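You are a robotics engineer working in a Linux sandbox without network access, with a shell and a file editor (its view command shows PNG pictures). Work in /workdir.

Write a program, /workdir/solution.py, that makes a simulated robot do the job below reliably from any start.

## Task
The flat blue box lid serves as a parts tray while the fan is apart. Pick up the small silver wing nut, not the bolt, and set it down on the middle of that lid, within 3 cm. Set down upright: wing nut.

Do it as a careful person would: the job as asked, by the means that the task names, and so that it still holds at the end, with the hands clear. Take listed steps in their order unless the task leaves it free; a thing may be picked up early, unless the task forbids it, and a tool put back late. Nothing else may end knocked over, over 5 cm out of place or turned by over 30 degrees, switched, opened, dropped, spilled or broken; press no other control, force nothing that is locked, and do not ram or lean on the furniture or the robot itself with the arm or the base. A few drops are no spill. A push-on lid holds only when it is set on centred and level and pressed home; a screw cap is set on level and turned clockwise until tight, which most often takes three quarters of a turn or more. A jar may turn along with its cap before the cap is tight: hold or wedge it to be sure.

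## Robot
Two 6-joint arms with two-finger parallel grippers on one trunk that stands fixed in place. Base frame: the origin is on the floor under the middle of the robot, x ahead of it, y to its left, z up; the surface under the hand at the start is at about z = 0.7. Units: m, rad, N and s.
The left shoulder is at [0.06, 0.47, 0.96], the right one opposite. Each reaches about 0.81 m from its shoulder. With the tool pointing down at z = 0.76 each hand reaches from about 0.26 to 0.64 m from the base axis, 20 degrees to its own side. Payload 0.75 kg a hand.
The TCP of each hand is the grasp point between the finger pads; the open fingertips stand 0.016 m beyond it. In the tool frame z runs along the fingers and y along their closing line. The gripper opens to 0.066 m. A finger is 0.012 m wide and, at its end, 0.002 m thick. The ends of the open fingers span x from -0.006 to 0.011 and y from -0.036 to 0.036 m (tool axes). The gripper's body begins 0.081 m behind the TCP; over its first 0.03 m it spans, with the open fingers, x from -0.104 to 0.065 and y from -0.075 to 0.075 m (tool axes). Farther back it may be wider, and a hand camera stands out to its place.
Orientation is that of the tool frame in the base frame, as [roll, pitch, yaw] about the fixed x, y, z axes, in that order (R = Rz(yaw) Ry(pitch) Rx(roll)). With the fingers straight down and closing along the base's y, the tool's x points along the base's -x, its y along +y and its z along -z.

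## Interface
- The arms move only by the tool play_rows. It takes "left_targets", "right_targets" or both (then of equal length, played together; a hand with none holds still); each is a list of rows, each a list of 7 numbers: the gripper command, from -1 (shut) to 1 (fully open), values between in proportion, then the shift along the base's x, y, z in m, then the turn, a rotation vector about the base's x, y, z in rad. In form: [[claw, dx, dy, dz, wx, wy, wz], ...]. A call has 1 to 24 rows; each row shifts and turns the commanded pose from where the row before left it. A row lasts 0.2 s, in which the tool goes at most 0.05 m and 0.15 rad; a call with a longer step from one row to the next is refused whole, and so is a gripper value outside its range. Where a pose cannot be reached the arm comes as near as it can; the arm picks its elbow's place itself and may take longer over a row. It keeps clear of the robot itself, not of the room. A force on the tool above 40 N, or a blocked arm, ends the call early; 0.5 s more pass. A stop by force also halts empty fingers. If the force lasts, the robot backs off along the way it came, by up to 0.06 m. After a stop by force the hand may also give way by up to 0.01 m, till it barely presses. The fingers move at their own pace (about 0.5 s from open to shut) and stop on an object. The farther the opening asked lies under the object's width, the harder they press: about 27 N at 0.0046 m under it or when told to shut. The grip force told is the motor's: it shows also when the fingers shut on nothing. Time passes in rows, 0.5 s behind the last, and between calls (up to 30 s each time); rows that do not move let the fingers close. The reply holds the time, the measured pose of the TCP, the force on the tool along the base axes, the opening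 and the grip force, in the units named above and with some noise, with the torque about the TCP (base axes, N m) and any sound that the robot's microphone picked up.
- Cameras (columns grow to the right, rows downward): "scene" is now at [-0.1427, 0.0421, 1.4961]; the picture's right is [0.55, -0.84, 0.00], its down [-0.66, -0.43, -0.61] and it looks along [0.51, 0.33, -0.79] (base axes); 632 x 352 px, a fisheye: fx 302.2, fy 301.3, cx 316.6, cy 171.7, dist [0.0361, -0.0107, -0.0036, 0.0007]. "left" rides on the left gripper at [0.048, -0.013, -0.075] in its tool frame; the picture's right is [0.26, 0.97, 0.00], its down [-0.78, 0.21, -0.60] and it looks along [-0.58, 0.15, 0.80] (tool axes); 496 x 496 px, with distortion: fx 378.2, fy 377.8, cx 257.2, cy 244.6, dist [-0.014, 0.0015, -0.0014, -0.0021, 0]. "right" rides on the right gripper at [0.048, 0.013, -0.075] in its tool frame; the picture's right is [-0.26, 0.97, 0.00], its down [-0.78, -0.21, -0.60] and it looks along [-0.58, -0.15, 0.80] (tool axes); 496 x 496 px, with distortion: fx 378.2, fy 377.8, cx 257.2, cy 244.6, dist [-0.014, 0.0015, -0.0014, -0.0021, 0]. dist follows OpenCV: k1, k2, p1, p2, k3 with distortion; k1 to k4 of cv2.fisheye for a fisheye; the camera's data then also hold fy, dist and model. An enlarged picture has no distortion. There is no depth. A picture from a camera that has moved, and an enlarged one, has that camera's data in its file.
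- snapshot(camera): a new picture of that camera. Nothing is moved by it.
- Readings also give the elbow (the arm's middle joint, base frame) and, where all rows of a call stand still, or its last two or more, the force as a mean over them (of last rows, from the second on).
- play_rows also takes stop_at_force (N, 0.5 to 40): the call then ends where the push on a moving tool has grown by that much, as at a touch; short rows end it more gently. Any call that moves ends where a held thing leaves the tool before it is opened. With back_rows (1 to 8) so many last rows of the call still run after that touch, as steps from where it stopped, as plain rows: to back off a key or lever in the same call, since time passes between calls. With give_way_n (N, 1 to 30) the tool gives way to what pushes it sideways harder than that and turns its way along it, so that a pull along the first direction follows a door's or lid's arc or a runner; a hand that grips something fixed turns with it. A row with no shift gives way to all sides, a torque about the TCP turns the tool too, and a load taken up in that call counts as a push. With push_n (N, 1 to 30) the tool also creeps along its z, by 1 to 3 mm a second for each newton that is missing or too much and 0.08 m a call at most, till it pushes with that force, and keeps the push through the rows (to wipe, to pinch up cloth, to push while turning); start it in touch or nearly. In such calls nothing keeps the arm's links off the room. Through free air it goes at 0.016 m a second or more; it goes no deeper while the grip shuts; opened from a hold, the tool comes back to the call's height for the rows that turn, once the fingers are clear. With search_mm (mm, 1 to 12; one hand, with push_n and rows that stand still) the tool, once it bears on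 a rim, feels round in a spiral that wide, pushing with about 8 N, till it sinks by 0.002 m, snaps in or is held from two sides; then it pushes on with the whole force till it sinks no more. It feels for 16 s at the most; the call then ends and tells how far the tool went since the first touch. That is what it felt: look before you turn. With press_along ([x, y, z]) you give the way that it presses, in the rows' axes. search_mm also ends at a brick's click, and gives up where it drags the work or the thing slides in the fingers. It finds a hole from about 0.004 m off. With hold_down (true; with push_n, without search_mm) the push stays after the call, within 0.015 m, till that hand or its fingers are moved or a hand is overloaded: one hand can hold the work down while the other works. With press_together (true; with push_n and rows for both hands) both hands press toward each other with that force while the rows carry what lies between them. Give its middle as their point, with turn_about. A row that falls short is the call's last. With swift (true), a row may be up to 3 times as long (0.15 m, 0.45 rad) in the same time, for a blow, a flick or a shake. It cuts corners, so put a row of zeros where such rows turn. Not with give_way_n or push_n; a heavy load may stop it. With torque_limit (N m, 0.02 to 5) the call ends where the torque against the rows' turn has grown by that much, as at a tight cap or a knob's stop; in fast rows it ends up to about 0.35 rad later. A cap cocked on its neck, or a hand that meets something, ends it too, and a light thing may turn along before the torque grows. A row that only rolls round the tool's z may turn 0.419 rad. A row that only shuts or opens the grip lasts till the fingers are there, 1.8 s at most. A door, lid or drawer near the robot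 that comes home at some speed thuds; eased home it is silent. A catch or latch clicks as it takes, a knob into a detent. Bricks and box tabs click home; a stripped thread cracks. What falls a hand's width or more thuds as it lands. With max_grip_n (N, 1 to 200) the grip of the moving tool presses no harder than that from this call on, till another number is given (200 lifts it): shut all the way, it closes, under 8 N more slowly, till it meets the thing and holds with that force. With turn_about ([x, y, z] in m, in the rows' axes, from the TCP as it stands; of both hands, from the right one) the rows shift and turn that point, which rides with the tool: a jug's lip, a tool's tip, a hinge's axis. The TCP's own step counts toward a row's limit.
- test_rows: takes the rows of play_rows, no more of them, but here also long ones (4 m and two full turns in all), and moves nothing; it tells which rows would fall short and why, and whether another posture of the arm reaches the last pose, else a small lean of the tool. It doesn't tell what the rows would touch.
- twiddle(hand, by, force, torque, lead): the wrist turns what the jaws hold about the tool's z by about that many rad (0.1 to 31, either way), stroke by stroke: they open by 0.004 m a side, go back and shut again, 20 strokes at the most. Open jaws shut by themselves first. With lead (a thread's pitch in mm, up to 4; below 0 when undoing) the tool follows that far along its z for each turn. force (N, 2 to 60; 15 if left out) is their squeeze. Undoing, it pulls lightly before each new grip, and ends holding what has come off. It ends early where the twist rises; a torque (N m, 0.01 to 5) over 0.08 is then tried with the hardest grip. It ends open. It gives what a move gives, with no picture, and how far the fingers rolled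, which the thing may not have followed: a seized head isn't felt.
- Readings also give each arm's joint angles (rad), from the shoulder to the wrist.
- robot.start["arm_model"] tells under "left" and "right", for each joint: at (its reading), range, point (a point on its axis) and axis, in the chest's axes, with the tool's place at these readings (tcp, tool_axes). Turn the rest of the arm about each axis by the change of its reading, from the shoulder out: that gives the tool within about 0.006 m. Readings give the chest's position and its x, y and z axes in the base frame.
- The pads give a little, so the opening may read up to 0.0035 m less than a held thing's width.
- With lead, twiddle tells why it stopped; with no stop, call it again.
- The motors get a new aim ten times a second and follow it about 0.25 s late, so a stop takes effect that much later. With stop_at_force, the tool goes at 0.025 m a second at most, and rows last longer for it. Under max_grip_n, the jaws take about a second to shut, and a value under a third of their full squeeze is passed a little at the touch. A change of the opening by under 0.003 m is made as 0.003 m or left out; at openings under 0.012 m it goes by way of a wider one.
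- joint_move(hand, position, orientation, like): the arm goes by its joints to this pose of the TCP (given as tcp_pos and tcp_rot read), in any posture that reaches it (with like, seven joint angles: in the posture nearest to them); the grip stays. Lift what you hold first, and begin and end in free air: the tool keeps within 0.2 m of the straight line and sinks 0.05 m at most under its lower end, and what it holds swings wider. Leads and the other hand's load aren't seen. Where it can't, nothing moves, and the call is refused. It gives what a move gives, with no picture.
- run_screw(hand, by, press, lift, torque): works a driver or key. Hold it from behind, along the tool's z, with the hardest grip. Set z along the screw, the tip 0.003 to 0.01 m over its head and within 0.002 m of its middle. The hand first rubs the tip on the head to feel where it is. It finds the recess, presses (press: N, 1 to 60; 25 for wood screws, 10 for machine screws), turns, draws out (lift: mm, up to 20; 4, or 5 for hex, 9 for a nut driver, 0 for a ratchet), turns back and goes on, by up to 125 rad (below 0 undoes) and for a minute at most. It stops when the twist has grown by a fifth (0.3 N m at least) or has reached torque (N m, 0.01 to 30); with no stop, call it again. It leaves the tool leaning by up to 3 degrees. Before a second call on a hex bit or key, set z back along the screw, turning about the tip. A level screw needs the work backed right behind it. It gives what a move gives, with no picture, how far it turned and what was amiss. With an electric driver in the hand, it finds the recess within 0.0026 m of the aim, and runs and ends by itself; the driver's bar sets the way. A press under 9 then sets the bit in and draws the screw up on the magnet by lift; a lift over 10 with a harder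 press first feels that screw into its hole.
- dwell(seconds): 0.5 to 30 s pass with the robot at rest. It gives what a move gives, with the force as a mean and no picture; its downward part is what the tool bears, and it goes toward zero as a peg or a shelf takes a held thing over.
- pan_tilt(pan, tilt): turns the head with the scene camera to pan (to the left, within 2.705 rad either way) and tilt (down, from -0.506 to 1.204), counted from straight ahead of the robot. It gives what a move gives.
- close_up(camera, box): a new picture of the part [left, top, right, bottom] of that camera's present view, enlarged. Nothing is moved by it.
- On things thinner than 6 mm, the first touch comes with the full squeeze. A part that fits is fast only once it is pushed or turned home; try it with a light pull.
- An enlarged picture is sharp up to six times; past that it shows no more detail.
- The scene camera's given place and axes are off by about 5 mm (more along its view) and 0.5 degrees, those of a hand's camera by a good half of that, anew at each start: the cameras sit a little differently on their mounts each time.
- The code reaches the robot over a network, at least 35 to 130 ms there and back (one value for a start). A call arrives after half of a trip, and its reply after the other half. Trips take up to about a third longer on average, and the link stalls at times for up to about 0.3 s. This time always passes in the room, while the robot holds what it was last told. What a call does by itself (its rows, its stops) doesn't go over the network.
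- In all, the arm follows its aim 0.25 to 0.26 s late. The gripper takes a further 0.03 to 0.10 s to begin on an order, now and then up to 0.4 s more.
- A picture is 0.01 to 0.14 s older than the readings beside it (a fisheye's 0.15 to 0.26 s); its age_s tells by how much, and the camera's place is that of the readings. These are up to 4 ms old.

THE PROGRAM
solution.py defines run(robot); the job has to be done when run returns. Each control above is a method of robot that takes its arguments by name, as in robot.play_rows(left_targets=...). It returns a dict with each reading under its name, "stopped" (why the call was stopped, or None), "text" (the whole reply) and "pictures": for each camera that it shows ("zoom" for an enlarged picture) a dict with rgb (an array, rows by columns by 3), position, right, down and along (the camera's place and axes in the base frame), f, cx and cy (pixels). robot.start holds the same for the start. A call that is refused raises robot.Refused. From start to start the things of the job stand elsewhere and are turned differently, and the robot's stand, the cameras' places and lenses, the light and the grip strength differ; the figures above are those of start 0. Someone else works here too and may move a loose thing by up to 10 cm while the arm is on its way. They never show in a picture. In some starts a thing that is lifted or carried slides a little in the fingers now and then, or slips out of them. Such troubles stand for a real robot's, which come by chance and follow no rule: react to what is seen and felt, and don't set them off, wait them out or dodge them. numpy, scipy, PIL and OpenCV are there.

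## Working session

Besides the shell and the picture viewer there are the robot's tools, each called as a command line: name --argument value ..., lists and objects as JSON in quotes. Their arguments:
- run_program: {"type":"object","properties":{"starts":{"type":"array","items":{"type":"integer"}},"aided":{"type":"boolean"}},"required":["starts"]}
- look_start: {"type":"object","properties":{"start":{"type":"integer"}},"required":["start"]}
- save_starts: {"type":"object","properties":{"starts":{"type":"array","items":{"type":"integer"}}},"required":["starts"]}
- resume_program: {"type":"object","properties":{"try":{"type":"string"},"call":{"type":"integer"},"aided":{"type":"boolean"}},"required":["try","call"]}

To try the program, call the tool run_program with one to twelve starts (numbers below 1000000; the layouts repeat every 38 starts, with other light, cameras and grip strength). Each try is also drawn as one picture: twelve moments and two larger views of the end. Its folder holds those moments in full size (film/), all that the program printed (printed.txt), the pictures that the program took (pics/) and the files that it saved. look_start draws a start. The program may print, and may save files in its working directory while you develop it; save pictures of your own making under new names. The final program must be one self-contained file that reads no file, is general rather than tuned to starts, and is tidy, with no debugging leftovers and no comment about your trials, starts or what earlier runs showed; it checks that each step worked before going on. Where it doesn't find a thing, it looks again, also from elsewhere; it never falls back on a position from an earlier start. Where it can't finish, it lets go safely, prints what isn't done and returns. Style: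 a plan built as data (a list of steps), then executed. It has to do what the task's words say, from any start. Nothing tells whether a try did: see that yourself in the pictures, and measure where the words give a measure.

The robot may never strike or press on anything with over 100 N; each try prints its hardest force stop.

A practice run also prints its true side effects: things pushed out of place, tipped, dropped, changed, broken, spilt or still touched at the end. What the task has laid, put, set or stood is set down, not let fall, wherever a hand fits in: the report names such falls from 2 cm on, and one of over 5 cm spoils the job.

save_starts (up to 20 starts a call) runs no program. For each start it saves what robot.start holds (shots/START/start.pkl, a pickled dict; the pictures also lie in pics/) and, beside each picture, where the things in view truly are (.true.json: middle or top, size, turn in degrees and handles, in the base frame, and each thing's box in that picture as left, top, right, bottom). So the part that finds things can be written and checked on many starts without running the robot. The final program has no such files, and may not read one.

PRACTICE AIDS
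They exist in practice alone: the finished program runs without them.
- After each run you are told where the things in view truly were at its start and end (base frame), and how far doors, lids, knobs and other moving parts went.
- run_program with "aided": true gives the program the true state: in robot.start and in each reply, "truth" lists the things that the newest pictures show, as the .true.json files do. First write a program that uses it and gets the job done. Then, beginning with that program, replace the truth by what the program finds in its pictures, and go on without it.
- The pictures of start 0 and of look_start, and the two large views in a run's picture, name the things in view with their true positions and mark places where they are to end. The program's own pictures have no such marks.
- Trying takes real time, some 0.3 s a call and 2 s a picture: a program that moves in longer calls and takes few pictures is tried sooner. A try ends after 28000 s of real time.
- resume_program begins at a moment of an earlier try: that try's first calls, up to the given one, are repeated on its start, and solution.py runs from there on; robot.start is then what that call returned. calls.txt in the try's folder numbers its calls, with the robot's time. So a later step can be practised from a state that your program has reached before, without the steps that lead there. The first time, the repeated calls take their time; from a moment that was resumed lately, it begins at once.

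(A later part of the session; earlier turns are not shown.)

```bash
cd /workdir; cat src/p3_job.py
```

```text
# ---------------------------------------------------------------- the job

PARKS = {"left": stance((0.36, 0.42, 0.96)), "right": stance((0.36, -0.38, 0.96))}
HEAD_PANS, HEAD_TILT = (0.0, 0.4, -0.4), 0.95
WORK_AREA = np.array([0.42, 0.07, TABLE_Z])
SCENE_SPOTS = [np.array([x, y, TABLE_Z]) for x, y in ((0.37, -0.12), (0.37, 0.18), (0.37, -0.36), (0.62, -0.1))]
HAND_SPOTS = [np.array([x, y, TABLE_Z]) for x in (0.21, 0.34) for y in (-0.11, 0, -0.22, 0.11, -0.33, 0.22)]

HEADING_STEP = 15 * DEG
HEADINGS = np.arange(-12, 12) * HEADING_STEP
LEANS = np.arange(-30, 46, 5) * DEG

AHEAD = stance((1, 0, 0))
HOVER_GAP = 70 * MM
CARRY_HEIGHT = 40 * MM
HANG = 12 * MM  # how much lower the nut hangs once it is swung up by its wing tips
IN_THE_OPEN = 0.30  # nearer to the robot, its own body hides the table and cramps the hands
RELAY_COST, LAYING_COST = 2.5, 15
GOOD_ENOUGH = 20 * MM  # of the 30 mm allowed; the rest is left for errors of sight

# How well an outline has to match a picture.
LID_SCORE = 0.25
LIKELY_SCORE, SURE_SCORE = 0.28, 0.38
FAINT_FINGERS, CLEAR_FINGERS = 0.22, 0.33

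Route = namedtuple("Route", "arm grip pick drop")


def over(place, heading, lean, height=4 * MM):
    """The stance that has the fingertips on the ground, and the pads on both sides of a point so high over it."""
    slant = np.sin(lean)[..., None]
    return stance(place + height * slant * level(heading) + (1 + 5 * np.abs(slant)) * MM * UP, heading, lean)


def lean_cost(lean, swing):
    """A leaning hand comes near the table with its body, before the swing or after it."""
    leans, costs = (-36, -20, -10, 0, 10, 20, 35, 51), (11, 0.7, 0.15, 0, 0.15, 0.6, 2, 11)
    return np.interp(np.array([lean, lean + swing]) / DEG, leans, costs, np.inf, np.inf).max(axis=0)


def in_the_open(pose):
    return np.maximum(pose, [IN_THE_OPEN, *pose[1:]])


def way_in(pick):
    hover = drawn_back(pick, HOVER_GAP)
    return [in_the_open(raised(hover, 0.06)), hover]


def way_out(pose, height):
    """Up by that height, and out from under the robot's front."""
    above = pose + [np.clip(0.22 - pose[0], 0, 0.025), 0, height, 0, 0]
    return [above, in_the_open(above)]


class Job:
    """What is known of the scene, and the actions that the steps of the plan name."""

    def __init__(self, robot):
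        self.robot = robot
        self.arms = {name: Arm(robot, name) for name in PARKS}
        self.pan = self.scene = self.overview = self.lid = self.nut = self.route = None
        self.used_routes, self.failed_routes, self.failed_searches = [], [], 0
        self.grip_height, self.was_set_down = 0.0, False
        self.scene_place = None  # where the head saw the nut
        self.bias = np.zeros(3)  # from where the head sees a place to where the hand is read when it is there

    def beyond_lid(self, points):
        return outside_lid((points - self.lid.place) @ self.lid.turn)

    def floor(self, points):
        """The height of the table or, where it lies, of the lid."""
        return TABLE_Z + LID_FLOOR * (self.beyond_lid(points) < 0)

    def miss(self):
        return length((self.nut.place - self.lid.place)[:2])

    def is_done(self):
        """A nut that merely fell into its place does not count."""
        return self.was_set_down and self.nut.posture is STANDING and self.miss() < GOOD_ENOUGH

    def over_nut(self, grip, heading, lean):
        return over(self.nut.place + self.nut.posture.ledge * UP, heading, lean, grip.height)

    # -- survey

    def park(self, arm):
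        here = arm.stance()
        if length(here - PARKS[arm.name]) > 0.04:
            above = raised(in_the_open(here), max(0.86 - here[2], 0))
            ways = [[above + bow * AHEAD, PARKS[arm.name]] for bow in (0, 0.05, 0.1)]
            arm.go(*next(filter(arm.can_follow, ways), ways[0]))

    def clear_view(self):
        for arm in self.arms.values():
            self.park(arm)

    def turn_head(self, pan):
        if pan != self.pan:
            self.robot.pan_tilt(pan=pan, tilt=HEAD_TILT)
            self.scene = Camera(self.robot, "scene", self.robot.snapshot(camera="scene")["pictures"]["scene"])
            self.pan = pan

    def find_lid(self):
        """Look straight ahead, then to either side."""
        for pan in HEAD_PANS:
            self.turn_head(pan)
            view = self.scene.around(rotation(UP * pan) @ WORK_AREA, 0.45)
            lid = match_lid(view)
            if lid.score > LID_SCORE:
                self.lid, self.overview = lid, view
                return
        self.failed_searches += 1
        raise Setback("the blue lid was not found")

    def examine(self, look, spot, radius):
        """The best match of the nut near that spot. A likely one is checked in a closer picture."""
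        may_have_fallen = self.used_routes or self.failed_searches
        rests = [rest for rest in ANY_REST if may_have_fallen or rest.posture is STANDING]
        nut = match_nut(look(spot, radius), rests, self.floor)
        if nut.score < LIKELY_SCORE:
            return nut
        view = look(nut.place + 10 * MM * UP, 0.055)
        nut = match_nut(view, ANY_REST, self.floor, 4, nut)
        return nut._replace(place=view.at_height(nut.place, self.floor(nut.place)))

    def take_lookout(self, spot):
        """Bring a hand to where its camera sees that spot past the robot's front. Gives the arm, if one can."""
        poses = stance(spot + 0.16 * UP - 0.09 * level(HEADINGS), HEADINGS, 20 * DEG)
        cramped = (np.maximum(IN_THE_OPEN - poses[:, 0], 0) / 0.03) ** 2
        options = [(cost + length((arm.unwound(pose) - arm.stance()) * [2, 2, 2, 0.1, 0]), arm, arm.unwound(pose))
                   for arm in self.arms.values() for pose, cost in zip(poses, arm.strain(poses) + cramped) if cost < 5]
        for _, arm, pose in sorted(options, key=lambda option: option[0]):
            self.park(next(other for other in self.arms.values() if other is not arm))
            if arm.can_follow([pose]):
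                arm.claw = 1.0
                arm.go(pose)
                return arm
        return None

    def find_nut(self):
        """Look from the head, then from the hands: first where the robot's front hides the table from the head."""
        known, glimpses = [] if self.nut is None else [self.nut.place], []
        for spot in known + SCENE_SPOTS:
            glimpses.append(self.examine(self.scene.around, spot, 0.165))
            if glimpses[-1].score > SURE_SCORE:
                self.nut, self.scene_place = glimpses[-1], glimpses[-1].place
                return
        likeliest = (known + [best_of(glimpses).place])[0]
        for spot in sorted(HAND_SPOTS, key=lambda spot: (spot[0], abs(spot[1] - likeliest[1]))):
            spot = spot + (0, 0.11 * wrap(self.failed_searches / 3, 1), 0)
            arm = self.take_lookout(spot)
            nut = arm and self.examine(arm.look, spot, 0.1)
            if nut and nut.score > SURE_SCORE:
                self.nut, self.scene_place = nut, None
                return
        self.failed_searches += 1
        raise Setback("the wing nut was not found")

    # -- choice of a route

    def spots(self):
        """Where the nut may be set down, and the cost of each: the lid's middle, then places for a handover."""
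        grid = np.array([(x, y, TABLE_Z) for x in IN_THE_OPEN + np.arange(0, 0.25, 0.03)
                         for y in np.arange(-0.2, 0.3, 0.03)])
        detour = length(grid - self.nut.place) + length(grid - self.lid.place) - self.miss()
        gap = self.beyond_lid(grid)
        costs = RELAY_COST + np.where(gap < 0, 0, 1 + (clutter(self.overview, grid) / 0.08) ** 4)
        usable = (np.abs(gap) > 0.05) & (costs < 10) & (detour < 0.25)
        spots = np.vstack([self.lid.place, grid[usable]])
        spots[:, 2] = self.floor(spots)
        return spots, np.append(0, costs[usable]) + length(spots - self.nut.place)

    def hindrance(self, arm, grip, picks):
        """The cost of a finger's coming down on the lid's rim, and of a grip like one that has failed there."""
        tcp, turn = tool_pose(picks)
        corners = [TIP + (a * x * MM, b * (grip.opening / 2 + y * MM), -z * MM)
                   for x, y, z in ((5, 3, 0), (9, 8, 20)) for a, b in product((1, -1), repeat=2)]
        gap = np.min([self.beyond_lid(tcp + turn @ corner) for corner in corners], axis=0)
        cost = (self.beyond_lid(self.nut.place) > 0) * (np.maximum(5 * MM - gap, 0) / (4 * MM)) ** 2
        for failed in self.failed_routes:
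            apart = wrap(picks - failed.pick) / [0.03, 0.03, 0.03, 20 * DEG, 15 * DEG]
            cost += 3 * (failed.arm is arm) * np.exp(-length(apart) ** 2)
            cost += 1.5 * (failed.grip.opening == grip.opening) * np.exp(-length(apart[:, :3]) ** 2)
        return cost

    def ways_on(self, spots, side):
        """Kinds of set-down, each a change of lean and the cost of the rest of the job for each spot and heading.
        A standing nut keeps its lean. A fallen one is swung up, or first laid in a new spot where that can be done."""
        def strains(swing):
            poses = over(spots[:, None, None], HEADINGS[:, None], LEANS + swing)
            return np.array([arm.strain(poses) for arm in self.arms.values()])

        def take_on(swing, rest):
            """The cost of picking the nut up at each spot and heading, and of the best set-down after that."""
            drops = (strains(swing) + rest[:, None, None]).min(axis=(1, 2), keepdims=True)
            return (picks + drops + lean_cost(LEANS, swing)).min(axis=(0, 3))

        picks, swing, half = strains(0), side * self.nut.posture.swing, len(HEADINGS) // 2
        standing = take_on(0, np.append(0, np.full(len(spots) - 1, np.inf)))
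        standing = np.minimum(standing, np.roll(standing, half, axis=1))
        standing[0] = 0
        if not swing:
            return [(0, standing)]
        ahead, behind = (take_on(sign * swing, standing.min(axis=1)) for sign in (1, -1))
        visits = sum(length(spots - route.pick[:3]) < 0.035 for route in self.used_routes)
        laid = LAYING_COST * np.c_[1 + visits] + np.minimum(ahead, np.roll(behind, half, axis=1))
        return [(swing, standing.min(axis=1, keepdims=True)), (0, laid)]

    def routes(self):
        """Ways to bring the nut to the lid's middle, easiest first. Where no hand can do it alone, one sets the
        nut down in the other's reach."""
        spots, spot_costs = self.spots()
        options = []
        for side in (1, -1):
            for arm, (swing, onward) in product(self.arms.values(), self.ways_on(spots, side)):
                drops = over(spots[:, None], HEADINGS, (LEANS + swing)[:, None, None])
                drop_costs = arm.strain(drops) + spot_costs[:, None]
                for grip in self.nut.posture.grips:
                    picks = self.over_nut(grip, bearing(side * self.nut.turn[:, 0]) + grip.skew, LEANS)
                    pick_costs = (arm.strain(picks) + self.hindrance(arm, grip, picks) + grip.cost
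                                  + lean_cost(LEANS, swing))
                    after = (np.roll(onward, round(grip.skew / HEADING_STEP), axis=1)
                             + 0.1 * np.abs(wrap(picks[0, 3] - HEADINGS)))
                    for lean in np.flatnonzero(np.isfinite(pick_costs)):
                        costs = (pick_costs[lean] + drop_costs[lean] + after).ravel()
                        options += [(costs[k], Route(arm, grip, picks[lean], drops[lean].reshape(-1, 5)[k]))
                                    for k in np.argsort(costs)[:16] if np.isfinite(costs[k])]
        return [route for _, route in sorted(options, key=lambda option: option[0])]

    def first_clear(self, routes, margin):
        """The first route that keeps the arm that far from the robot's own body."""
        nearer, reachable, tests = np.array([margin, 0, 5 * MM, 0, 0]), {}, 0
        for arm, grip, pick, drop in routes:
            pick, drop = arm.unwound(pick), arm.unwound(drop)
            fetch, key = [*way_in(pick), pick - nearer, *way_out(pick, CARRY_HEIGHT)], (arm, *pick)
            if key not in reachable:
                reachable[key] = arm.can_follow(fetch)
            if reachable[key] and tests < 200:
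                tests += 1
                if arm.can_follow([*fetch, raised(drop, CARRY_HEIGHT - LID_FLOOR), drop - nearer, raised(drop, 0.06)]):
                    return Route(arm, grip, pick, drop)
        return None

    def choose_route(self):
        routes = self.routes()
        self.route = self.first_clear(routes, 14 * MM) or self.first_clear(routes, 0)
        if self.route is None:
            raise Setback("no hand can bring the wing nut to the lid")
        self.used_routes.append(self.route)

    # -- transfer

    def see_fingertips(self):
        """Find where the hand's camera sees the fingertips, so that they can be steered by its pictures.
        If no background shows them clearly, the camera's given place has to do."""
        arm, sightings = self.route.arm, [Match(TIP, None, FAINT_FINGERS)]
        if arm.seen_tip is not None:
            return
        arm.open_to(FULL_OPENING)
        for shift in ((0, 0, -0.02), (0, -0.15 * np.sign(arm.shoulder[1]), -0.05), (0.1, 0, -0.03)):
            arm.go(PARKS[arm.name] + [*shift, 0, 0])
            fingers = match_fingers(arm.camera.whole(), *arm.pose())
            sightings.append(fingers._replace(place=arm.in_tool(fingers.place + fingers.turn @ TIP)))
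            if fingers.score > CLEAR_FINGERS:
                break
        arm.seen_tip = best_of(sightings).place

    def sight_nut(self, radius, moved):
        """See the nut anew from the hand. It has to be about where it was."""
        arm, last = self.route.arm, self.nut
        for wider in (1, 1.6):
            view = arm.look(last.place + 10 * MM * UP, radius * wider)
            nut = match_nut(view, swung(last, 0, -8, 8, -16, 16), lambda _: last.place[2], 3, last)
            if nut.score > SURE_SCORE * credit(last.posture) and length(nut.place - last.place) < moved:
                self.nut = nut
                return
        raise Setback("the wing nut is not where it was")

    def hover(self):
        arm, grip, pick, _ = self.route
        arm.claw = claw_for(grip.opening)
        arm.go(*way_in(pick), within=5 * MM)
        self.sight_nut(0.07, 0.05)

    def grip_stance(self):
        """Where the hand has to be read for the fingertips, as its camera sees them, to be round the nut."""
        arm, grip, pick, _ = self.route
        heading = pick[3] + wrap(yaw_of(self.nut) + grip.skew - pick[3], np.pi)
        pose = self.over_nut(grip, heading, pick[4])
        return stance(pose[:3] + arm.in_base(TIP) - arm.in_base(arm.seen_tip), *pose[3:])

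    def close_in(self, gap, above, within):
        """Steer by the hand's camera to so far behind and above the grip."""
        arm = self.route.arm
        for _ in range(4):
            arm.go(raised(drawn_back(self.grip_stance(), gap), above), within=within, step=0.015)
            self.sight_nut(0.04, 0.015)
            if length(raised(drawn_back(self.grip_stance(), gap), above)[:3] - arm.in_base(TIP)) < 1.5 * within:
                return
        raise Setback("the fingers do not settle over the wing nut")

    def straddle(self):
        """Once the fingertips touch the ground, they and the nut are equally far down, which fixes its place."""
        arm = self.route.arm
        for _ in range(4):
            arm.lower_to_touch(self.grip_stance()[:3] - 15 * MM * UP)
            self.sight_nut(0.04, 0.015)
            depth = (self.grip_stance() - arm.stance())[2]
            if depth < -9 * MM:
                raise Setback("a finger rests on something")
            sight = self.nut.place - arm.in_base(arm.camera.eye)
            self.nut = self.nut._replace(place=self.nut.place - sight * depth / sight[2])
            if length((self.grip_stance() - arm.stance())[:2]) < 2.5 * MM:
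                return
            arm.go(raised(arm.stance(), 14 * MM), step=0.015)
        raise Setback("the fingers do not settle beside the wing nut")

    def rock_flat(self):
        """A nut propped on its wing tips gives no hold. Stroking its hub away from the wings rocks it flat, and
        the fingers sink till it is."""
        arm = self.route.arm
        arm.lower_to_touch(self.grip_stance()[:3] - 15 * MM * UP)
        for _ in range(3):
            before = arm.stance()
            arm.go(before - stance(2.5 * MM * level(yaw_of(self.nut)) + 2 * MM * UP))
            if arm.stance()[2] > before[2] - 0.4 * MM:
                break

    def take_hold(self):
        """The fingers have to stop at the nut's width."""
        arm, grip, _, _ = self.route
        self.grip_height, self.was_set_down = arm.in_base(TIP)[2] - self.floor(self.nut.place), False
        arm.open_to(0)
        if not 12 * MM < grip.opening - arm.read("gripper_width") < 21 * MM:
            raise Setback("the fingers did not close on the wing nut")
        self.bias = np.zeros(3)
        if self.scene_place is not None:
            self.bias = (arm.stance() - over(self.scene_place, *arm.stance()[3:], grip.height))[:3] * [1, 1, 0]

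    def check_hold(self):
        if not self.route.arm.holds():
            raise Setback("the wing nut slipped out of the fingers")

    def hang(self):
        return HANG * (self.route.drop[4] != self.route.pick[4])

    def carry(self):
        """Low over the table, so that a nut that slips has no long fall, and in a bow round the robot's front.
        A point on the way that is not quite reached is passed by."""
        arm, _, _, drop = self.route
        height = TABLE_Z + CARRY_HEIGHT + self.grip_height
        above, outside = way_out(arm.stance(), height - arm.stance()[2])
        end = stance([*(drop[:3] + self.bias)[:2], height + self.hang()], *drop[3:])
        ways = [[above, outside, *(outside + share * (end - outside) + bow * AHEAD for share in (0.25, 0.75)), end]
                for bow in (25 * MM, 12 * MM, 0)]
        for pose in [above, *path_through(next(filter(arm.can_follow, ways), ways[-1]), 0.06, 0.5)]:
            self.nut = self.nut._replace(place=pose[:3])
            with suppress(FellShort):
                arm.go(pose, within=5 * MM, step=0.02)
            self.check_hold()

    def set_down(self):
        """A touch that comes earlier than expected is felt for once more."""
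        arm, _, _, drop = self.route
        goal = drop[:3] + self.bias
        spot = goal if length((goal - arm.in_base(TIP))[:2]) < 10 * MM else arm.in_base(TIP)
        for _ in range(2):
            arm.lower_to_touch(np.append(spot[:2], TABLE_Z + self.grip_height - 15 * MM))
            if arm.in_base(TIP)[2] < self.floor(spot) + self.grip_height + self.hang() + 6 * MM:
                break
        self.check_hold()
        self.was_set_down = True

    def let_go(self):
        self.route.arm.open_to(max(self.route.grip.opening, BY_THE_HUB[0].opening))

    def withdraw(self):
        self.route.arm.go(*way_out(self.route.arm.stance(), 0.06), step=0.015)

    # -- after a setback

    def note_failure(self):
        if self.route is not None:
            self.failed_routes.append(self.route)

    def put_back(self, farther):
        """Set down what the hand still holds, so much farther from the robot."""
        if self.route is not None and self.route.arm.holds() and not self.was_set_down:
            if farther:
                here = self.route.arm.stance()
                with suppress(FellShort):
                    self.route.arm.go(here + farther * AHEAD + [0, 0, max(TABLE_Z + CARRY_HEIGHT - here[2], 0), 0, 0])
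            self.set_down()

    def back_off(self):
        if self.route is not None and self.route.arm.stance()[2] < TABLE_Z + 0.1:
            self.let_go()
            self.withdraw()


# ---------------------------------------------------------------- the plan

Step = namedtuple("Step", "name action arguments", defaults=[()])

SURVEY = [
    Step("clear the view", Job.clear_view),
    Step("find the lid", Job.find_lid),
    Step("find the wing nut", Job.find_nut),
    Step("take the hands clear", Job.clear_view),
]
APPROACH = [
    Step("choose a hand and a route", Job.choose_route),
    Step("see where the fingertips are", Job.see_fingertips),
    Step("hover over the wing nut", Job.hover),
    Step("come nearer", Job.close_in, dict(gap=20 * MM, above=15 * MM, within=3 * MM)),
    Step("come down to the wings", Job.close_in, dict(gap=0, above=15 * MM, within=2.5 * MM)),
]
TRANSFER = APPROACH + [
    Step("put the fingers round the wing nut", Job.straddle),
    Step("grip it", Job.take_hold),
    Step("carry it", Job.carry),
    Step("set it down", Job.set_down),
    Step("let go", Job.let_go),
    Step("withdraw", Job.withdraw),
]
FLATTEN = APPROACH + [
    Step("rock the fallen wing nut flat", Job.rock_flat),
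    Step("withdraw", Job.withdraw),
]
RETREAT = [
    Step("note the route that failed", Job.note_failure),
    Step("set down what the hand holds", Job.put_back, dict(farther=0)),
    Step("set it down farther out", Job.put_back, dict(farther=0.03)),
    Step("set it down still farther out", Job.put_back, dict(farther=0.03)),
    Step("let go and back off", Job.back_off),
]
PLANS = {STANDING: TRANSFER, FLAT: TRANSFER, PROPPED: FLATTEN}
ROUNDS, SEARCHES = 16, 3


def attempt(job, step):
    """Whether the step worked. No kind of trouble may end the program with the nut still in the hand."""
    try:
        step.action(job, **dict(step.arguments))
    except Exception as trouble:
        print(f"Could not {step.name}: {trouble}.")
        return False
    return True


def execute(job, steps):
    """Go through the steps as long as each works."""
    return all(attempt(job, step) for step in steps)


def run(robot):
    job = Job(robot)
    for rounds_left in range(ROUNDS, -1, -1):
        if job.failed_searches == SEARCHES:
            break
        if not execute(job, SURVEY):
            continue
        if job.is_done():
            print(f"Done: the wing nut stands {job.miss() / MM:.0f} mm from the middle of the lid.")
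            return
        if rounds_left and not execute(job, PLANS[job.nut.posture]):
            for step in RETREAT:
                attempt(job, step)
    attempt(job, SURVEY[-1])
    print("Not done: the wing nut was not seen to stand on the middle of the lid.")
```

```bash
cd /workdir; cat src/p1_vision.py
```

```text
"""Carry the wing nut to the middle of the blue box lid and leave it standing there.

The lid and the nut are found by fitting their outlines to the cameras' pictures. A hand is steered round the nut
by its own camera, finds the ground by touch, carries the nut low and sets it down by touch. The head then looks at
the result, and the plan is run again till the nut stands in its place.
"""
from collections import namedtuple
from contextlib import suppress
from itertools import product

import cv2
import numpy as np
from scipy.spatial import ConvexHull
from scipy.spatial.transform import Rotation

MM = 0.001
DEG = np.pi / 180
UP = np.array([0.0, 0.0, 1.0])

TABLE_Z = 0.70
REACH = 0.72  # from the robot's axis; nothing farther off can be fetched
HIDDEN_X = 0.245  # nearer than this, the robot's front hides the table from its head
LID_HALF = np.array([0.20, 0.145])  # half its length and width
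LID_CORNER = 0.05
LID_FLOOR = 19 * MM  # the height at which things rest on it
TIP = np.array([3.7, 0, 16]) * MM  # the middle of the fingertips in the tool frame
FULL_OPENING = 66 * MM

Match = namedtuple("Match", "place turn score posture", defaults=[None])
# A way the nut can rest: its shape, the turn after which it looks alike, the grips that it offers, the height at
# which the fingertips come to rest, and the swing that stands it up.
Posture = namedtuple("Posture", "shape period grips ledge swing")
# A way to take the nut: the hand's heading against the nut's, the opening that goes round it, the height at which
# the pads meet it, and how much less welcome it is than the best.
Grip = namedtuple("Grip", "skew opening height cost")


class Setback(Exception):
    """A step did not work out."""


class FellShort(Setback):
    """The arm came only as near as it could."""


# ---------------------------------------------------------------- geometry

def length(vector):
    return np.linalg.norm(vector, axis=-1)


def unit(vector):
    return vector / np.maximum(length(vector)[..., None], 1e-12)


def wrap(angle, period=2 * np.pi):
    return (angle + period / 2) % period - period / 2


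def bearing(vector):
    return np.arctan2(vector[..., 1], vector[..., 0])


def level(angle):
    """The level unit vector of that bearing."""
    return np.stack([np.cos(angle), np.sin(angle), np.zeros_like(angle)], axis=-1)


def rotation(vector):
    return Rotation.from_rotvec(vector).as_matrix()


def euler(axes, *angles):
    angles = np.stack(angles, axis=-1)
    return Rotation.from_euler(axes, angles.reshape(-1, len(axes))).as_matrix().reshape(angles.shape[:-1] + (3, 3))


def ring(radius, z, count=32):
    angles = (np.arange(count) + 0.5) * 2 * np.pi / count
    return np.column_stack([radius * np.cos(angles), radius * np.sin(angles), np.full(count, z)])


class Shape:
    """Convex parts, and closed creases on them, whose visible edges can be drawn for any view."""

    def __init__(self, parts, creases=(), spacing=MM):
        self.parts, self.creases, self.spacing = parts, list(creases), spacing
        self.faces = [np.unique(ConvexHull(part).equations.round(7), axis=0) for part in parts]

    def edges(self, view, place, turn):
        """Points on the visible edges (base frame) and their normals in the picture."""
        loops = []
        for part in self.parts:
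            pixels = view.project(part @ turn.T + place).astype(np.float32)
            loops.append(part[cv2.convexHull(pixels, returnPoints=False)[:, 0]])
        points, sides = [], []
        for loop in loops + self.creases:
            side = np.roll(loop, -1, axis=0) - loop
            along = np.append(0, np.cumsum(length(side)))
            marks = np.arange(0, along[-1], self.spacing)
            index = np.searchsorted(along, marks, "right") - 1
            sides.append(unit(side[index]))
            points.append(loop[index] + sides[-1] * (marks - along[index])[:, None])
        points, sides = np.vstack(points), np.vstack(sides)
        sight = unit((view.eye - place) @ turn - points)
        seen = np.ones(len(points), bool)
        for faces in self.faces:
            gap = points @ faces[:, :3].T + faces[:, 3] + 0.15 * MM
            rate = sight @ faces[:, :3].T + 1e-9
            enter = np.where(rate < 0, -gap / rate, 0).max(axis=1)
            leave = np.where(rate > 0, -gap / rate, np.inf).min(axis=1)
            seen &= leave < enter
        points, sides = points[seen] @ turn.T + place, sides[seen] @ turn.T
        tangents = unit(view.project(points + 0.1 * MM * sides) - view.project(points))
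        return points, tangents[:, ::-1] * [1, -1]


def nut_shape(turn, grip):
    """The wing nut at rest in that turn. The origin is on the ground, under the point so many millimetres along
    the nut's axis where the fingers take it. In a grip without skew they close along y."""
    hub = np.vstack([ring(8.07, 0), ring(6.05, 8.3), ring(5.55, 8.8)])
    profile = np.vstack([[(5, 0.7), (15.86, 10.46), (5, 8.45)], ring(3.24, 0, 16)[:, :2] + (15.75, 16.3)])
    wings = [np.array([(side * x, y, z) for x, z in profile for y in (-1.25, 1.25)]) for side in (1, -1)]
    parts, creases = [hub, *wings], [ring(3.7, 8.8), ring(5.9, 8.7), ring(3.7, 0)]
    origin = np.append(turn[:2, 2] * grip, (np.vstack(parts) @ turn[2]).min())
    return Shape(*([(points @ turn.T - origin) * MM for points in group] for group in (parts, creases)))


def fingers_shape():
    """The ends of the fully open fingers in the tool frame."""
    corners = np.array([(-1.3, 0, 16), (8.85, 0, 16), (-1.3, 2.6, 16), (8.26, 2.6, 16),
                        (-13.9, 3.36, -20), (18.7, 3.36, -20), (15.6, 18, -20), (-7, 18, -20)]) * MM
    return Shape([(corners + (0, FULL_OPENING / 2, 0)) * (1, side, 1) for side in (1, -1)], spacing=1.5 * MM)


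def lid_shape():
    """The origin is on the table under the middle, x runs along the long side."""
    loops = [ring(LID_CORNER - inset, z) for inset, z in ((0, 12 * MM), (3 * MM, 22 * MM))]
    spread = np.append(LID_HALF - LID_CORNER, 0)
    return Shape([np.vstack([loop + np.sign(loop) * spread for loop in loops])], spacing=10 * MM)


FINGERS, LID = fingers_shape(), lid_shape()
BY_THE_HUB = [Grip(skew * DEG, 30 * MM, 4 * MM, (skew / 15) ** 2) for skew in (0, -12, 12, -24, 24)]
BY_THE_WING_TIPS = Grip(90 * DEG, 52 * MM, 14 * MM, 6)  # less steady: for where the hub cannot be reached
STANDING = Posture(nut_shape(np.eye(3), 0), np.pi, (*BY_THE_HUB, BY_THE_WING_TIPS), 0, 0)
FLAT = Posture(nut_shape(euler("zy", 90 * DEG, 90 * DEG), 16), 2 * np.pi, (Grip(0, 52 * MM, 4 * MM, 0),), 0, 70 * DEG)
PROPPED = Posture(nut_shape(euler("zy", 90 * DEG, 113 * DEG), 2), 2 * np.pi, (Grip(0, 7 * MM, 0, 0),), 12 * MM, 0)
POSTURES = (STANDING, FLAT, PROPPED)
ANY_REST = [Match(None, rotation(UP * yaw), 0.0, posture) for posture in POSTURES
            for yaw in np.arange(0, posture.period, 6 * DEG)]


def outside_lid(local):
    """How far points, given in the lid's frame, lie outside its outline (below 0: inside)."""
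    beyond = np.abs(local[..., :2]) - (LID_HALF - LID_CORNER)
    return length(np.maximum(beyond, 0)) + np.minimum(beyond.max(axis=-1), 0) - LID_CORNER


# ---------------------------------------------------------------- seeing

class View:
    """A picture with its camera."""

    def __init__(self, picture):
        self.eye = np.array(picture["position"], float)
        self.axes = Rotation.from_matrix([picture[key] for key in ("right", "down", "along")]).as_matrix()
        self.f = picture["f"]
        self.centre = np.array([picture["cx"], picture["cy"]])
        rgb = np.asarray(picture["rgb"], np.float32)
        self.size = np.array(rgb.shape[1::-1])
        self.shade = np.log(cv2.GaussianBlur(rgb, (0, 0), 0.8) + 20)

    def project(self, points):
        local = (points - self.eye) @ self.axes.T
        return self.centre + self.f * local[..., :2] / np.maximum(local[..., 2:], 0.01)

    def on_plane(self, pixel, z):
        ray = np.append((pixel - self.centre) / self.f, 1.0) @ self.axes
        return self.eye + ray * (z - self.eye[2]) / min(ray[2], -0.05)

    def at_height(self, point, z):
        """The point at that height which is seen in the same direction."""
        return self.on_plane(self.project(point), z)

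    def scale(self, point):
        """Pixels to a metre at that point."""
        return self.f / max((point - self.eye) @ self.axes[2], 0.01)

    def shows(self, pixels):
        return np.all((pixels >= 2) & (pixels <= self.size - 3), axis=-1)


def sample(image, pixels):
    return cv2.remap(image, pixels.astype(np.float32), None, cv2.INTER_LINEAR, borderMode=cv2.BORDER_REPLICATE)


def clutter(view, spots):
    """The sharpest contrast within a finger's reach of each spot. Bare table has little, a thing has much."""
    slopes = [cv2.Sobel(cv2.GaussianBlur(view.shade, (0, 0), 1), cv2.CV_32F, *order, scale=1 / 8)
              for order in ((1, 0), (0, 1))]
    disc = np.vstack([ring(radius, 0, 64) for radius in np.arange(1, 45, 3) * MM])
    return sample(np.hypot(*slopes).max(axis=2), view.project(spots[:, None] + disc)).max(axis=1)


def edge_offsets(image, pixels, normals, reach, contrast, dark_inside):
    """For each point the way along its normal to the likeliest edge, and that edge's clearness (0 to 1)."""
    steps = np.arange(-np.ceil(reach) - 1, np.ceil(reach) + 1.1, 0.5)
    spots = pixels[:, None] + steps[None, :, None] * normals[:, None]
    tangents = normals[:, None, ::-1] * [1, -1]
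    lines = [np.atleast_3d(sample(image, spots + k * tangents)) for k in (-1.5, 0, 1.5)]
    mean = sum(lines) / 3
    across = mean[:, 2:] - mean[:, :-2]
    along = (lines[2] - lines[0])[:, 1:-1] / 3
    steps = steps[1:-1]
    strength = np.maximum(across.mean(axis=2), 0) if dark_inside else np.sqrt((across ** 2).mean(axis=2))
    askew = np.sqrt((along ** 2).mean(axis=2))
    peak = (strength >= np.roll(strength, 1, axis=1)) & (strength > np.roll(strength, -1, axis=1))
    peak[:, [0, -1]] = False
    clear = peak * np.maximum(strength - 1.5 * askew, 0) / (strength + contrast)
    best = np.argmax(clear * np.exp(-(steps / reach) ** 2), axis=1).clip(1, len(steps) - 2)
    rows = np.arange(len(pixels))
    left, middle, right = (strength[rows, best + k] for k in (-1, 0, 1))
    shift = 0.25 * (right - left) / np.maximum(2 * middle - left - right, 1e-9)
    return steps[best] + shift.clip(-0.5, 0.5), clear[rows, best]


def quarter(normals):
    """Which of four directions each edge has."""
    return np.round(bearing(normals) * 4 / np.pi).astype(int) % 4


def balanced_mean(values, normals):
    """A mean that is high only if edges of every direction do well: a mere streak or rim gets little."""
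    ways = quarter(normals)
    means = [values[ways == way].mean() for way in range(4) if (ways == way).sum() > 3]
    return float(np.exp(np.mean(np.log(np.add(means, 0.02)))))


def fit(view, image, shape, place, turn, doubt, reaches, contrast, dark_inside=False, pivot=np.zeros(3)):
    """Move a shape till its edges lie on the image's.

    doubt: how far off its place (m) and turn (rad) may be; reaches: how far each pass looks for edges (mm).
    """
    change, score = np.zeros(6), 0.0
    prior = np.diag(1 / np.square(doubt))
    for reach in reaches:
        points, normals = shape.edges(view, place, turn)
        if len(points) < 20:
            return Match(place, turn, 0.0)
        pixels = view.project(points)
        width = np.clip(reach * MM * view.scale(place), 1.5, 60)
        offsets, clear = edge_offsets(image, pixels, normals, width, contrast, dark_inside)
        clear *= view.shows(pixels)
        score = balanced_mean(clear * np.exp(-(offsets / width) ** 2), normals)
        middle = place + turn @ pivot
        motions = list(np.eye(3)) + [np.cross(axis, points - middle) for axis in np.eye(3)]
        slopes = np.column_stack([((view.project(points + 1e-5 * motion) - pixels) * normals).sum(axis=1) / 1e-5
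                                  for motion in motions])
        step = np.zeros(6)
        for _ in range(4):
            weight = clear / (1 + ((offsets - slopes @ step) / (0.4 * width)) ** 2) / width ** 2
            step = np.linalg.solve(slopes.T @ (slopes * weight[:, None]) + prior,
                                   slopes.T @ (weight * offsets) - prior @ change)
        change += step
        turn = rotation(step[3:]) @ turn
        place = middle + step[:3] - turn @ pivot
    return Match(place, turn, score)


def best_of(matches):
    return max(matches, key=lambda match: match.score, default=Match(np.zeros(3), np.eye(3), 0.0))


def match_fingers(view, tcp, turn):
    """The tool's pose as the hand's own camera sees it."""
    shifts = np.array([(x, y, z) for x in (-5, 0, 5) for y in (-3, 3) for z in (-3, 3)]) * MM
    return best_of(fit(view, view.shade, FINGERS, tcp + turn @ shift, turn, [0.005] * 3 + [0.003] * 3,
                       (5, 4, 3, 2, 1.5, 1, 0.6, 0.6), 0.15, dark_inside=True) for shift in shifts)


def match_lid(view):
    """The blue patch of the lid's size. The robot's front may hide a part of it."""
    tint = view.shade[..., 2] - view.shade[..., :2].max(axis=2)
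    blue = (tint - np.median(tint)) / 0.42
    cell = 0.01
    grid = np.stack(np.meshgrid(np.arange(0, 0.9, cell), np.arange(-0.6, 0.7, cell), TABLE_Z + LID_FLOOR), axis=-1)
    pixels = view.project(grid[:, :, 0])
    evidence = np.sign(sample(blue, pixels) - 0.55) * view.shows(pixels) * (grid[:, :, 0, 0] > HIDDEN_X)
    span = np.arange(-30, 31) * cell
    around = np.stack(np.meshgrid(span, span, 0), axis=-1)[:, :, 0]
    guesses = []
    for yaw in np.arange(0, 180, 4) * DEG:
        gap = outside_lid(around @ rotation(UP * yaw))
        kernel = np.where(gap < 0, 1.0, -1.0 * (gap < 0.025))
        _, score, _, (u, v) = cv2.minMaxLoc(cv2.filter2D(evidence, -1, kernel, borderType=cv2.BORDER_CONSTANT))
        guesses.append(Match(grid[v, u, 0] - UP * LID_FLOOR, rotation(UP * yaw), score))
    guess = best_of(guesses)
    lid = fit(view, -np.clip(blue, 0.4, 0.95), LID, guess.place, guess.turn, [0.03, 0.03, 0.025, 0.008, 0.008, 0.1],
              (25, 15, 10, 6, 4, 3), 0.07, dark_inside=True)
    return lid._replace(place=view.at_height(lid.place + UP * LID_FLOOR, TABLE_Z + LID_FLOOR) - UP * LID_FLOOR)


def direction_maps(patch):
    """For twelve directions, where the patch has a clearer edge that way than its surroundings."""
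    gx, gy = (cv2.Sobel(patch, cv2.CV_32F, *order, scale=1 / 8) for order in ((1, 0), (0, 1)))
    xx, xy, yy = ((a * b).mean(axis=2) for a, b in ((gx, gx), (gx, gy), (gy, gy)))
    strength = np.sqrt(xx + yy) + 1e-9
    maps = []
    for angle in np.arange(12) * np.pi / 12:
        c, s = np.cos(angle), np.sin(angle)
        share = (c * c * xx + 2 * c * s * xy + s * s * yy) / strength ** 2
        response = cv2.dilate((share ** 4 * strength / (strength + 0.03)).astype(np.float32), np.ones((2, 2)))
        maps.append(response - 0.8 * cv2.blur(response, (15, 15)))
    return maps


def nut_guesses(view, rests, floor):
    """For each part of the picture and each way of resting, where the nut's edges match best."""
    def hub_at(pixel):
        return view.on_plane(pixel, floor(view.on_plane(pixel, TABLE_Z + LID_FLOOR + 8 * MM)) + 8 * MM)

    count = np.ceil(view.size / (0.24 * view.f)).astype(int)
    cell, rim = view.size / count, 60
    for index in np.ndindex(*count):
        middle = (np.array(index) + 0.5) * cell
        spot = hub_at(middle)
        zoom = 2.2 / MM / view.scale(spot)
        if not 0.1 < zoom < 2.5:
            continue
        span = np.ceil(cell * zoom).astype(int)
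        grid = np.stack(np.meshgrid(*(np.arange(n + 2 * rim) - rim - n / 2 for n in span)), axis=-1)
        maps = direction_maps(sample(cv2.GaussianBlur(view.shade, (0, 0), 0.5 / zoom), middle + grid / zoom))
        for rest in rests:
            points, normals = rest.posture.shape.edges(view, spot - 8 * MM * UP, rest.turn)
            shifts = (np.round((view.project(points) - middle) * zoom).astype(int) + rim).clip(0, 2 * rim)
            totals = np.zeros((4, *span[::-1]), np.float32)
            for (u, v), way, k in zip(shifts, quarter(normals), np.round(bearing(normals) * 12 / np.pi).astype(int)):
                totals[way] += maps[k % 12][v:v + span[1], u:u + span[0]]
            _, score, _, corner = cv2.minMaxLoc(np.sqrt(np.maximum(totals, 0)).sum(axis=0) ** 2)
            there = hub_at(middle + (np.array(corner) - span / 2 - 0.5) / zoom)
            if length(there[:2]) < REACH:
                yield rest._replace(place=there - 8 * MM * UP, score=score / np.sqrt(len(points) + 1))


def credit(posture):
    """A fallen nut has to match more clearly than a standing one, for it has more ways to look like other things."""
    return 1 if posture is STANDING else 0.85


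def fit_nut(view, guess):
    nut = fit(view, view.shade, guess.posture.shape, guess.place, guess.turn, [0.008] * 3 + [0.06, 0.06, 0.2],
              (1.5, 1.2, 1, 0.8, 0.6, 0.5, 0.5), 0.012, pivot=10 * MM * UP)
    return nut._replace(posture=guess.posture, score=nut.score * credit(guess.posture))


def yaw_of(match):
    return bearing(match.turn[:, 0])


def swung(match, *yaws):
    return [match._replace(turn=rotation(UP * yaw * DEG) @ match.turn) for yaw in yaws]


def match_nut(view, rests, floor, tries=12, last=None):
    """The best match of the wing nut, resting in one of these ways at the height that floor(point) gives."""
    kept = {posture: [] for posture in POSTURES}
    for guess in sorted(nut_guesses(view, rests, floor), key=lambda match: -match.score):
        others = kept[guess.posture]
        apart = [abs(wrap(yaw_of(guess) - yaw_of(other), guess.posture.period))
                 for other in others if length(guess.place - other.place) < 15 * MM]
        if len(others) < tries and len(apart) < 3 and min(apart, default=np.pi) > 16 * DEG:
            others.append(guess)
    best = best_of(fit_nut(view, guess) for guess in sum(kept.values(), [last]) if guess)
    return best_of([best] + [fit_nut(view, guess) for guess in swung(best, -20, -10, 0, 10, 20) if guess.posture])
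```

```bash
cd /workdir; cat src/p2_arm.py; cat dev/an.py; cat dev/brief.sh
```

```text
# ---------------------------------------------------------------- cameras and arms

class Camera:
    """Takes enlarged pictures of chosen places. Its pose is kept in the frame of what carries it."""

    def __init__(self, robot, name, picture, carrier=(np.zeros(3), np.eye(3))):
        view, (origin, turn) = View(picture), carrier
        self.robot, self.name = robot, name
        self.fisheye = picture.get("model") == "fisheye"
        self.f, self.centre, self.size = view.f, view.centre, view.size
        self.eye, self.axes = (view.eye - origin) @ turn, view.axes @ turn

    def part(self, box):
        reply = self.robot.close_up(camera=self.name, box=[int(round(side)) for side in box])
        return View(reply["pictures"]["zoom"])

    def whole(self):
        return self.part([0, 0, *self.size])

    def around(self, point, radius):
        """What lies within radius of a point that is given in the carrier's frame."""
        ray = self.axes @ (point - self.eye)
        angle = np.arctan2(length(ray[:2]), ray[2])
        pixel = self.centre + self.f * unit(ray[:2]) * (angle if self.fisheye else np.tan(min(angle, 1.2)))
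        half = np.clip(self.f * radius / length(ray), self.size.max() / 12, self.size / 2)
        pixel = np.clip(pixel, half, self.size - half)
        return self.part([*(pixel - half), *(pixel + half)])


def stance(tip, heading=0.0, lean=0.0):
    """A hand's pose as five numbers: its fingertips' place, the way its camera faces, and how far the
    fingers point that way instead of down. The fingers close level, across the heading."""
    return np.stack(np.broadcast_arrays(*np.moveaxis(np.asarray(tip, float), -1, 0), heading, lean), axis=-1)


def raised(pose, height):
    return pose + [0, 0, height, 0, 0]


def drawn_back(pose, gap):
    return pose - np.append(gap * tool_pose(pose)[1][:, 2], [0, 0])


def tool_pose(pose):
    """The TCP's place and the tool's axes in a stance."""
    turn = euler("ZY", pose[..., 3], np.pi - pose[..., 4])
    return pose[..., :3] - turn @ TIP, turn


def path_through(poses, step=0.04, swing=0.13):
    """The stances on straight lines through these, without the first."""
    path = []
    for here, there in zip(poses, poses[1:]):
        count = np.ceil(max(length((there - here)[:3]) / step, length((there - here)[3:]) / swing))
        path.extend(np.linspace(here, there, int(count) + 1)[1:])


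def claw_for(opening):
    return float(2 * opening / FULL_OPENING - 1)


def rows_between(start, end, claw, step=0.045, swing=0.14):
    shift, turn = end[0] - start[0], Rotation.from_matrix(end[1] @ start[1].T).as_rotvec()
    count = int(np.ceil(max(length(shift) / step, length(turn) / swing, 1)))
    return [[claw, *(shift / count).tolist(), *(turn / count).tolist()]] * count


class Arm:
    """One arm. Its joints (waist, shoulder, elbow, twist, pitch, roll) sag and stick, so each is aimed past
    its goal by what it has been seen to lack."""

    STICKING = np.array([3, 19, 7, 3, 4, 3]) * 1e-3
    LEAST_MOVE = np.array([0.8, 0.8, 0.8, 3, 3, 3]) * 1e-3
    RESTING_FORCE = 18  # more than the joints' friction can feign

    def __init__(self, robot, name):
        self.robot, self.name, self.reply = robot, name, robot.start
        model = robot.start["arm_model"][name]
        shoulder, elbow, wrist = np.array(model["point"])[[1, 3, 5]]
        self.shoulder = shoulder + robot.start["chest position"]
        self.upper, self.fore, self.hand = length(np.diff([shoulder, elbow, wrist, model["tcp"]], axis=0))
        self.camera = Camera(robot, name, robot.start["pictures"][name], self.pose())
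        self.seen_tip = None
        self.claw = 1.0
        self.forget_aim()
        self.shoulder_end = self.aim[1] + model["range"][1][1] - model["at"][1]

    def read(self, what):
        return np.array(self.reply[f"{self.name}_{what}"], float)

    def pose(self):
        return self.read("tcp_pos"), Rotation.from_euler("xyz", self.read("tcp_rot")).as_matrix()

    def in_base(self, point):
        tcp, turn = self.pose()
        return tcp + turn @ point

    def in_tool(self, point):
        tcp, turn = self.pose()
        return (point - tcp) @ turn

    def stance(self):
        tcp, turn = self.pose()
        waist, _, _, twist, pitch, roll = self.joints(tcp, turn)
        wound = waist - roll - twist * np.cos(pitch)
        heading = wound + wrap(bearing(np.cross(turn[:, 1], UP)) - wound)
        return stance(self.in_base(TIP), heading, -np.arcsin(turn[2, 0]))

    def forget_aim(self):
        self.aim, self.sag = self.joints(*self.pose()), np.zeros(6)

    def joints(self, tcp, turn):
        """The joint angles that give this pose; pose_at is its inverse."""
        wrist = tcp - self.hand * turn[..., 2] - self.shoulder
        cosine = (length(wrist) ** 2 - self.upper ** 2 - self.fore ** 2) / (2 * self.upper * self.fore)
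        elbow = np.arccos(np.clip(cosine, -1, 1))
        shoulder = (np.arccos(unit(wrist)[..., 2])
                    - np.arctan2(self.fore * np.sin(elbow), self.upper + self.fore * np.cos(elbow)))
        rest = np.swapaxes(euler("ZY", bearing(wrist), shoulder + elbow), -1, -2) @ turn
        return np.stack([bearing(wrist), shoulder, elbow, bearing(rest[..., 2]),
                         np.arccos(np.clip(rest[..., 2, 2], -1, 1)), bearing(rest[..., 2, :] * [-1, 1, 1])], axis=-1)

    def pose_at(self, joints):
        upper = euler("ZY", joints[0], joints[1])
        fore = euler("ZY", joints[0], joints[1] + joints[2])
        turn = fore @ euler("ZYZ", *joints[3:])
        return self.shoulder + self.upper * upper[:, 2] + self.fore * fore[:, 2] + self.hand * turn[:, 2], turn

    def strain(self, poses):
        """How awkward each stance is: 0 with all joints well inside their range, infinite near its end."""
        _, shoulder, elbow, twist, pitch, roll = np.moveaxis(self.joints(*tool_pose(poses)), -1, 0)
        room = np.array([2 * (self.shoulder_end - 0.11 - shoulder), elbow - 0.68, 2.75 - elbow,
                         2.6 - abs(twist), pitch - 0.2, 2.0 - pitch, 2.9 - abs(roll)])
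        return np.where(room < 0, np.inf, np.maximum(1 - room / 0.35, 0) ** 2).sum(axis=0)

    def unwound(self, pose):
        """The same stance, with its heading counted from the arm's own direction."""
        outward = bearing(pose[:3] - self.shoulder)
        return stance(pose[:3], outward + wrap(pose[3] - outward), pose[4])

    def can_follow(self, poses):
        """Whether the way through these stances is smooth for the joints, and clear of the robot itself."""
        poses = [self.stance(), *poses]
        path = path_through(poses)
        if np.isinf(self.strain(path)).any() or (np.abs(np.diff(self.joints(*tool_pose(path)), axis=0)) > 0.7).any():
            return False
        marks = [self.pose_at(self.aim)] + [tool_pose(pose) for pose in path_through(poses, 1.0, 0.8)]
        rows = [rows_between(a, b, self.claw, np.inf, np.inf)[0] for a, b in zip(marks, marks[1:])]
        try:
            return "every row is in reach" in self.robot.test_rows(**{self.name + "_targets": rows})["text"]
        except self.robot.Refused:
            return False

    def send(self, rows):
        self.reply = self.robot.play_rows(**{self.name + "_targets": rows})

    def play(self, rows):
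        """Where the arm falls short, it draws up and away from the robot's body, so that it is free to move again."""
        for first in range(0, len(rows), 24):
            self.send(rows[first:first + 24])
            if self.reply["stopped"]:
                self.forget_aim()
                raise Setback(f"the {self.name} arm was stopped: {self.reply['stopped']}")
            if "out of reach" in self.reply["text"]:
                self.send([[self.claw, 0, 0, 10 * MM, 0, 0, 0], [self.claw, 15 * MM, 0, 0, 0, 0, 0]])
                self.forget_aim()
                raise FellShort(f"the {self.name} arm does not reach")

    def play_aims(self, aims):
        marks = [self.pose_at(aim) for aim in [self.aim, *aims]]
        self.play([row for a, b in zip(marks, marks[1:]) for row in rows_between(a, b, self.claw)])
        self.aim = aims[-1]

    def follow(self, goals):
        """Lead the joints through these angles, then learn from where they came to rest."""
        start = here = self.joints(*self.pose())
        aims, way = [self.aim], np.zeros(6)
        for goal in goals:
            moves = np.abs(goal - here) > self.LEAST_MOVE
            back = moves & (np.sign(goal - here) != way)
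            way = np.where(moves, np.sign(goal - here), way)
            if back[:3].any():
                aims.append(np.where(back, here + self.sag + way * self.STICKING, aims[-1]))
            aims.append(np.where(moves, goal + self.sag + way * self.STICKING, aims[-1]))
            here = np.where(moves, goal, here)
        self.play_aims(aims[1:])
        end = self.joints(*self.pose())
        lag = self.aim - end
        self.sag = np.where((np.abs(end - start) > 0.004) & (way != 0), lag - way * self.STICKING,
                            np.clip(self.sag, lag - self.STICKING, lag + self.STICKING))

    def go(self, *poses, within=0.02, step=0.04):
        """Take the hand through these stances, and trim the last till it is read within that distance."""
        self.follow(self.joints(*tool_pose(path_through([self.stance(), *poses], step))))
        for _ in range(4):
            miss = poses[-1][:3] - self.in_base(TIP)
            if length(miss) < within:
                break
            if self.read("ft_force")[2] > self.RESTING_FORCE:
                raise Setback("the hand rests on something")
            tcp, turn = self.pose()
            self.follow([self.joints(tcp + miss, turn)])

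    def lower_to_touch(self, lowest):
        """Go down toward that point in short steps till the hand no longer follows, then take the pressure off.
        The joints' friction reads as an upward force, too, so only what comes on top of it counts."""
        angles, frictions = self.stance()[3:], []
        heights, leads = [self.in_base(TIP)[2]], [(self.aim, self.sag)] * 2
        while heights[-1] > lowest[2] and len(heights) < 50:
            self.follow([self.joints(*tool_pose(stance([*lowest[:2], heights[-1] - 2 * MM], *angles)))])
            leads.append((self.aim, self.sag))
            heights.append(self.in_base(TIP)[2])
            force, sunk = self.read("ft_force")[2], heights[-2] - heights[-1]
            if sunk > 1.2 * MM and force > 2:
                frictions.append(force)
            push = force - np.median(frictions or [9])
            stalled = push > 4 and len(heights) > 4 and heights[-4] - heights[-1] < 2 * MM
            if stalled or (push > 13 and sunk < 0.8 * MM):
                aim, self.sag = leads[-4 if stalled else -3]
                return self.play_aims([aim])
        raise Setback("no surface was felt under the hand")

    def open_to(self, width):
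        self.claw = claw_for(width)
        self.play([[self.claw, 0, 0, 0, 0, 0, 0]])

    def holds(self):
        return self.claw == -1 and self.read("gripper_width") > MM

    def look(self, point, radius):
        return self.camera.around(self.in_tool(point), radius)

import re,glob,sys,numpy as np
for pre in sys.argv[1:]:
  for f in sorted(glob.glob('/workdir/runs/%s_*/trace.txt'%pre)):
    step=None; notes=[]; nut=None; lid0=lid=None; bolt0=bolt=None; fmax=0; routes=0; tiltmax=0; widths=[]; minsc=1; depth=[]; wrong=0
    for l in open(f):
        if l.startswith('=='): step=l[3:].split('#')[0].strip(); call=l.split('#')[1].strip()
        if l.startswith('!!'): notes.append('%s@%s:%s'%(step[:12],call,re.sub(r"Setback\(|the |wing nut ",'',l[3:].strip())[:42]))
        if l.startswith('PRINT route'): routes+=1
        m=re.search(r'PRINT width (\S+)',l)
        if m: widths.append(m.group(1))
        m=re.search(r'true (wing nut|box lid|bolt) \[(.*?)\] (\S+) (\S+)',l)
        if m:
            p=np.array([float(x) for x in m.group(2).split(',')])*1000
            if m.group(1)=='wing nut':
                if nut is not None and step.startswith('let go') and (nut[2]-p[2]>1.5 or np.linalg.norm(nut-p)>5): notes.append('RELEASE moved %s'%(p-nut))
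                if nut is not None and step.startswith(('come d','put the','grip')) and np.linalg.norm(nut-p)>4: notes.append('%s moved %s'%(step[:8],p-nut))
                nut=p; tiltmax=max(tiltmax,float(m.group(4)))
            elif m.group(1)=='box lid': lid=p; lid0=p if lid0 is None else lid0
            else: bolt=p; bolt0=p if bolt0 is None else bolt0
        m=re.search(r'#(\d+) [lr] n\d+ tip \[(.*?)\] w (\S+) F \[(.*?)\]',l)
        if m: fmax=max(fmax,float(m.group(4).split()[2]))
        m=re.search(r'#\d+ nut (\S+)',l)
        if m and not step.startswith('find'): minsc=min(minsc,float(m.group(1))) if float(m.group(1))>0.38 else minsc
    print(f.split('/')[3][4:],'r%d'%routes,'w',','.join(widths),'miss %.0f'%(np.linalg.norm((nut-lid)[:2]) if nut is not None else -1),'lid %.0f'%np.linalg.norm(lid-lid0),'bolt %.0f'%np.linalg.norm(bolt-bolt0) if bolt is not None and np.linalg.norm(bolt-bolt0)>0.5 else '','F%.0f tilt%.0f sc%.2f'%(fmax,tiltmax,minsc),' | '.join(notes))
#!/bin/bash
for d in /workdir/runs/$1*; do echo "##### $d"; grep -E '^   route|!!|PRINT (Done|Not|DROP|width)|== (rock|let go$|let go #)' $d/trace.txt | cut -c1-110 ; done
```

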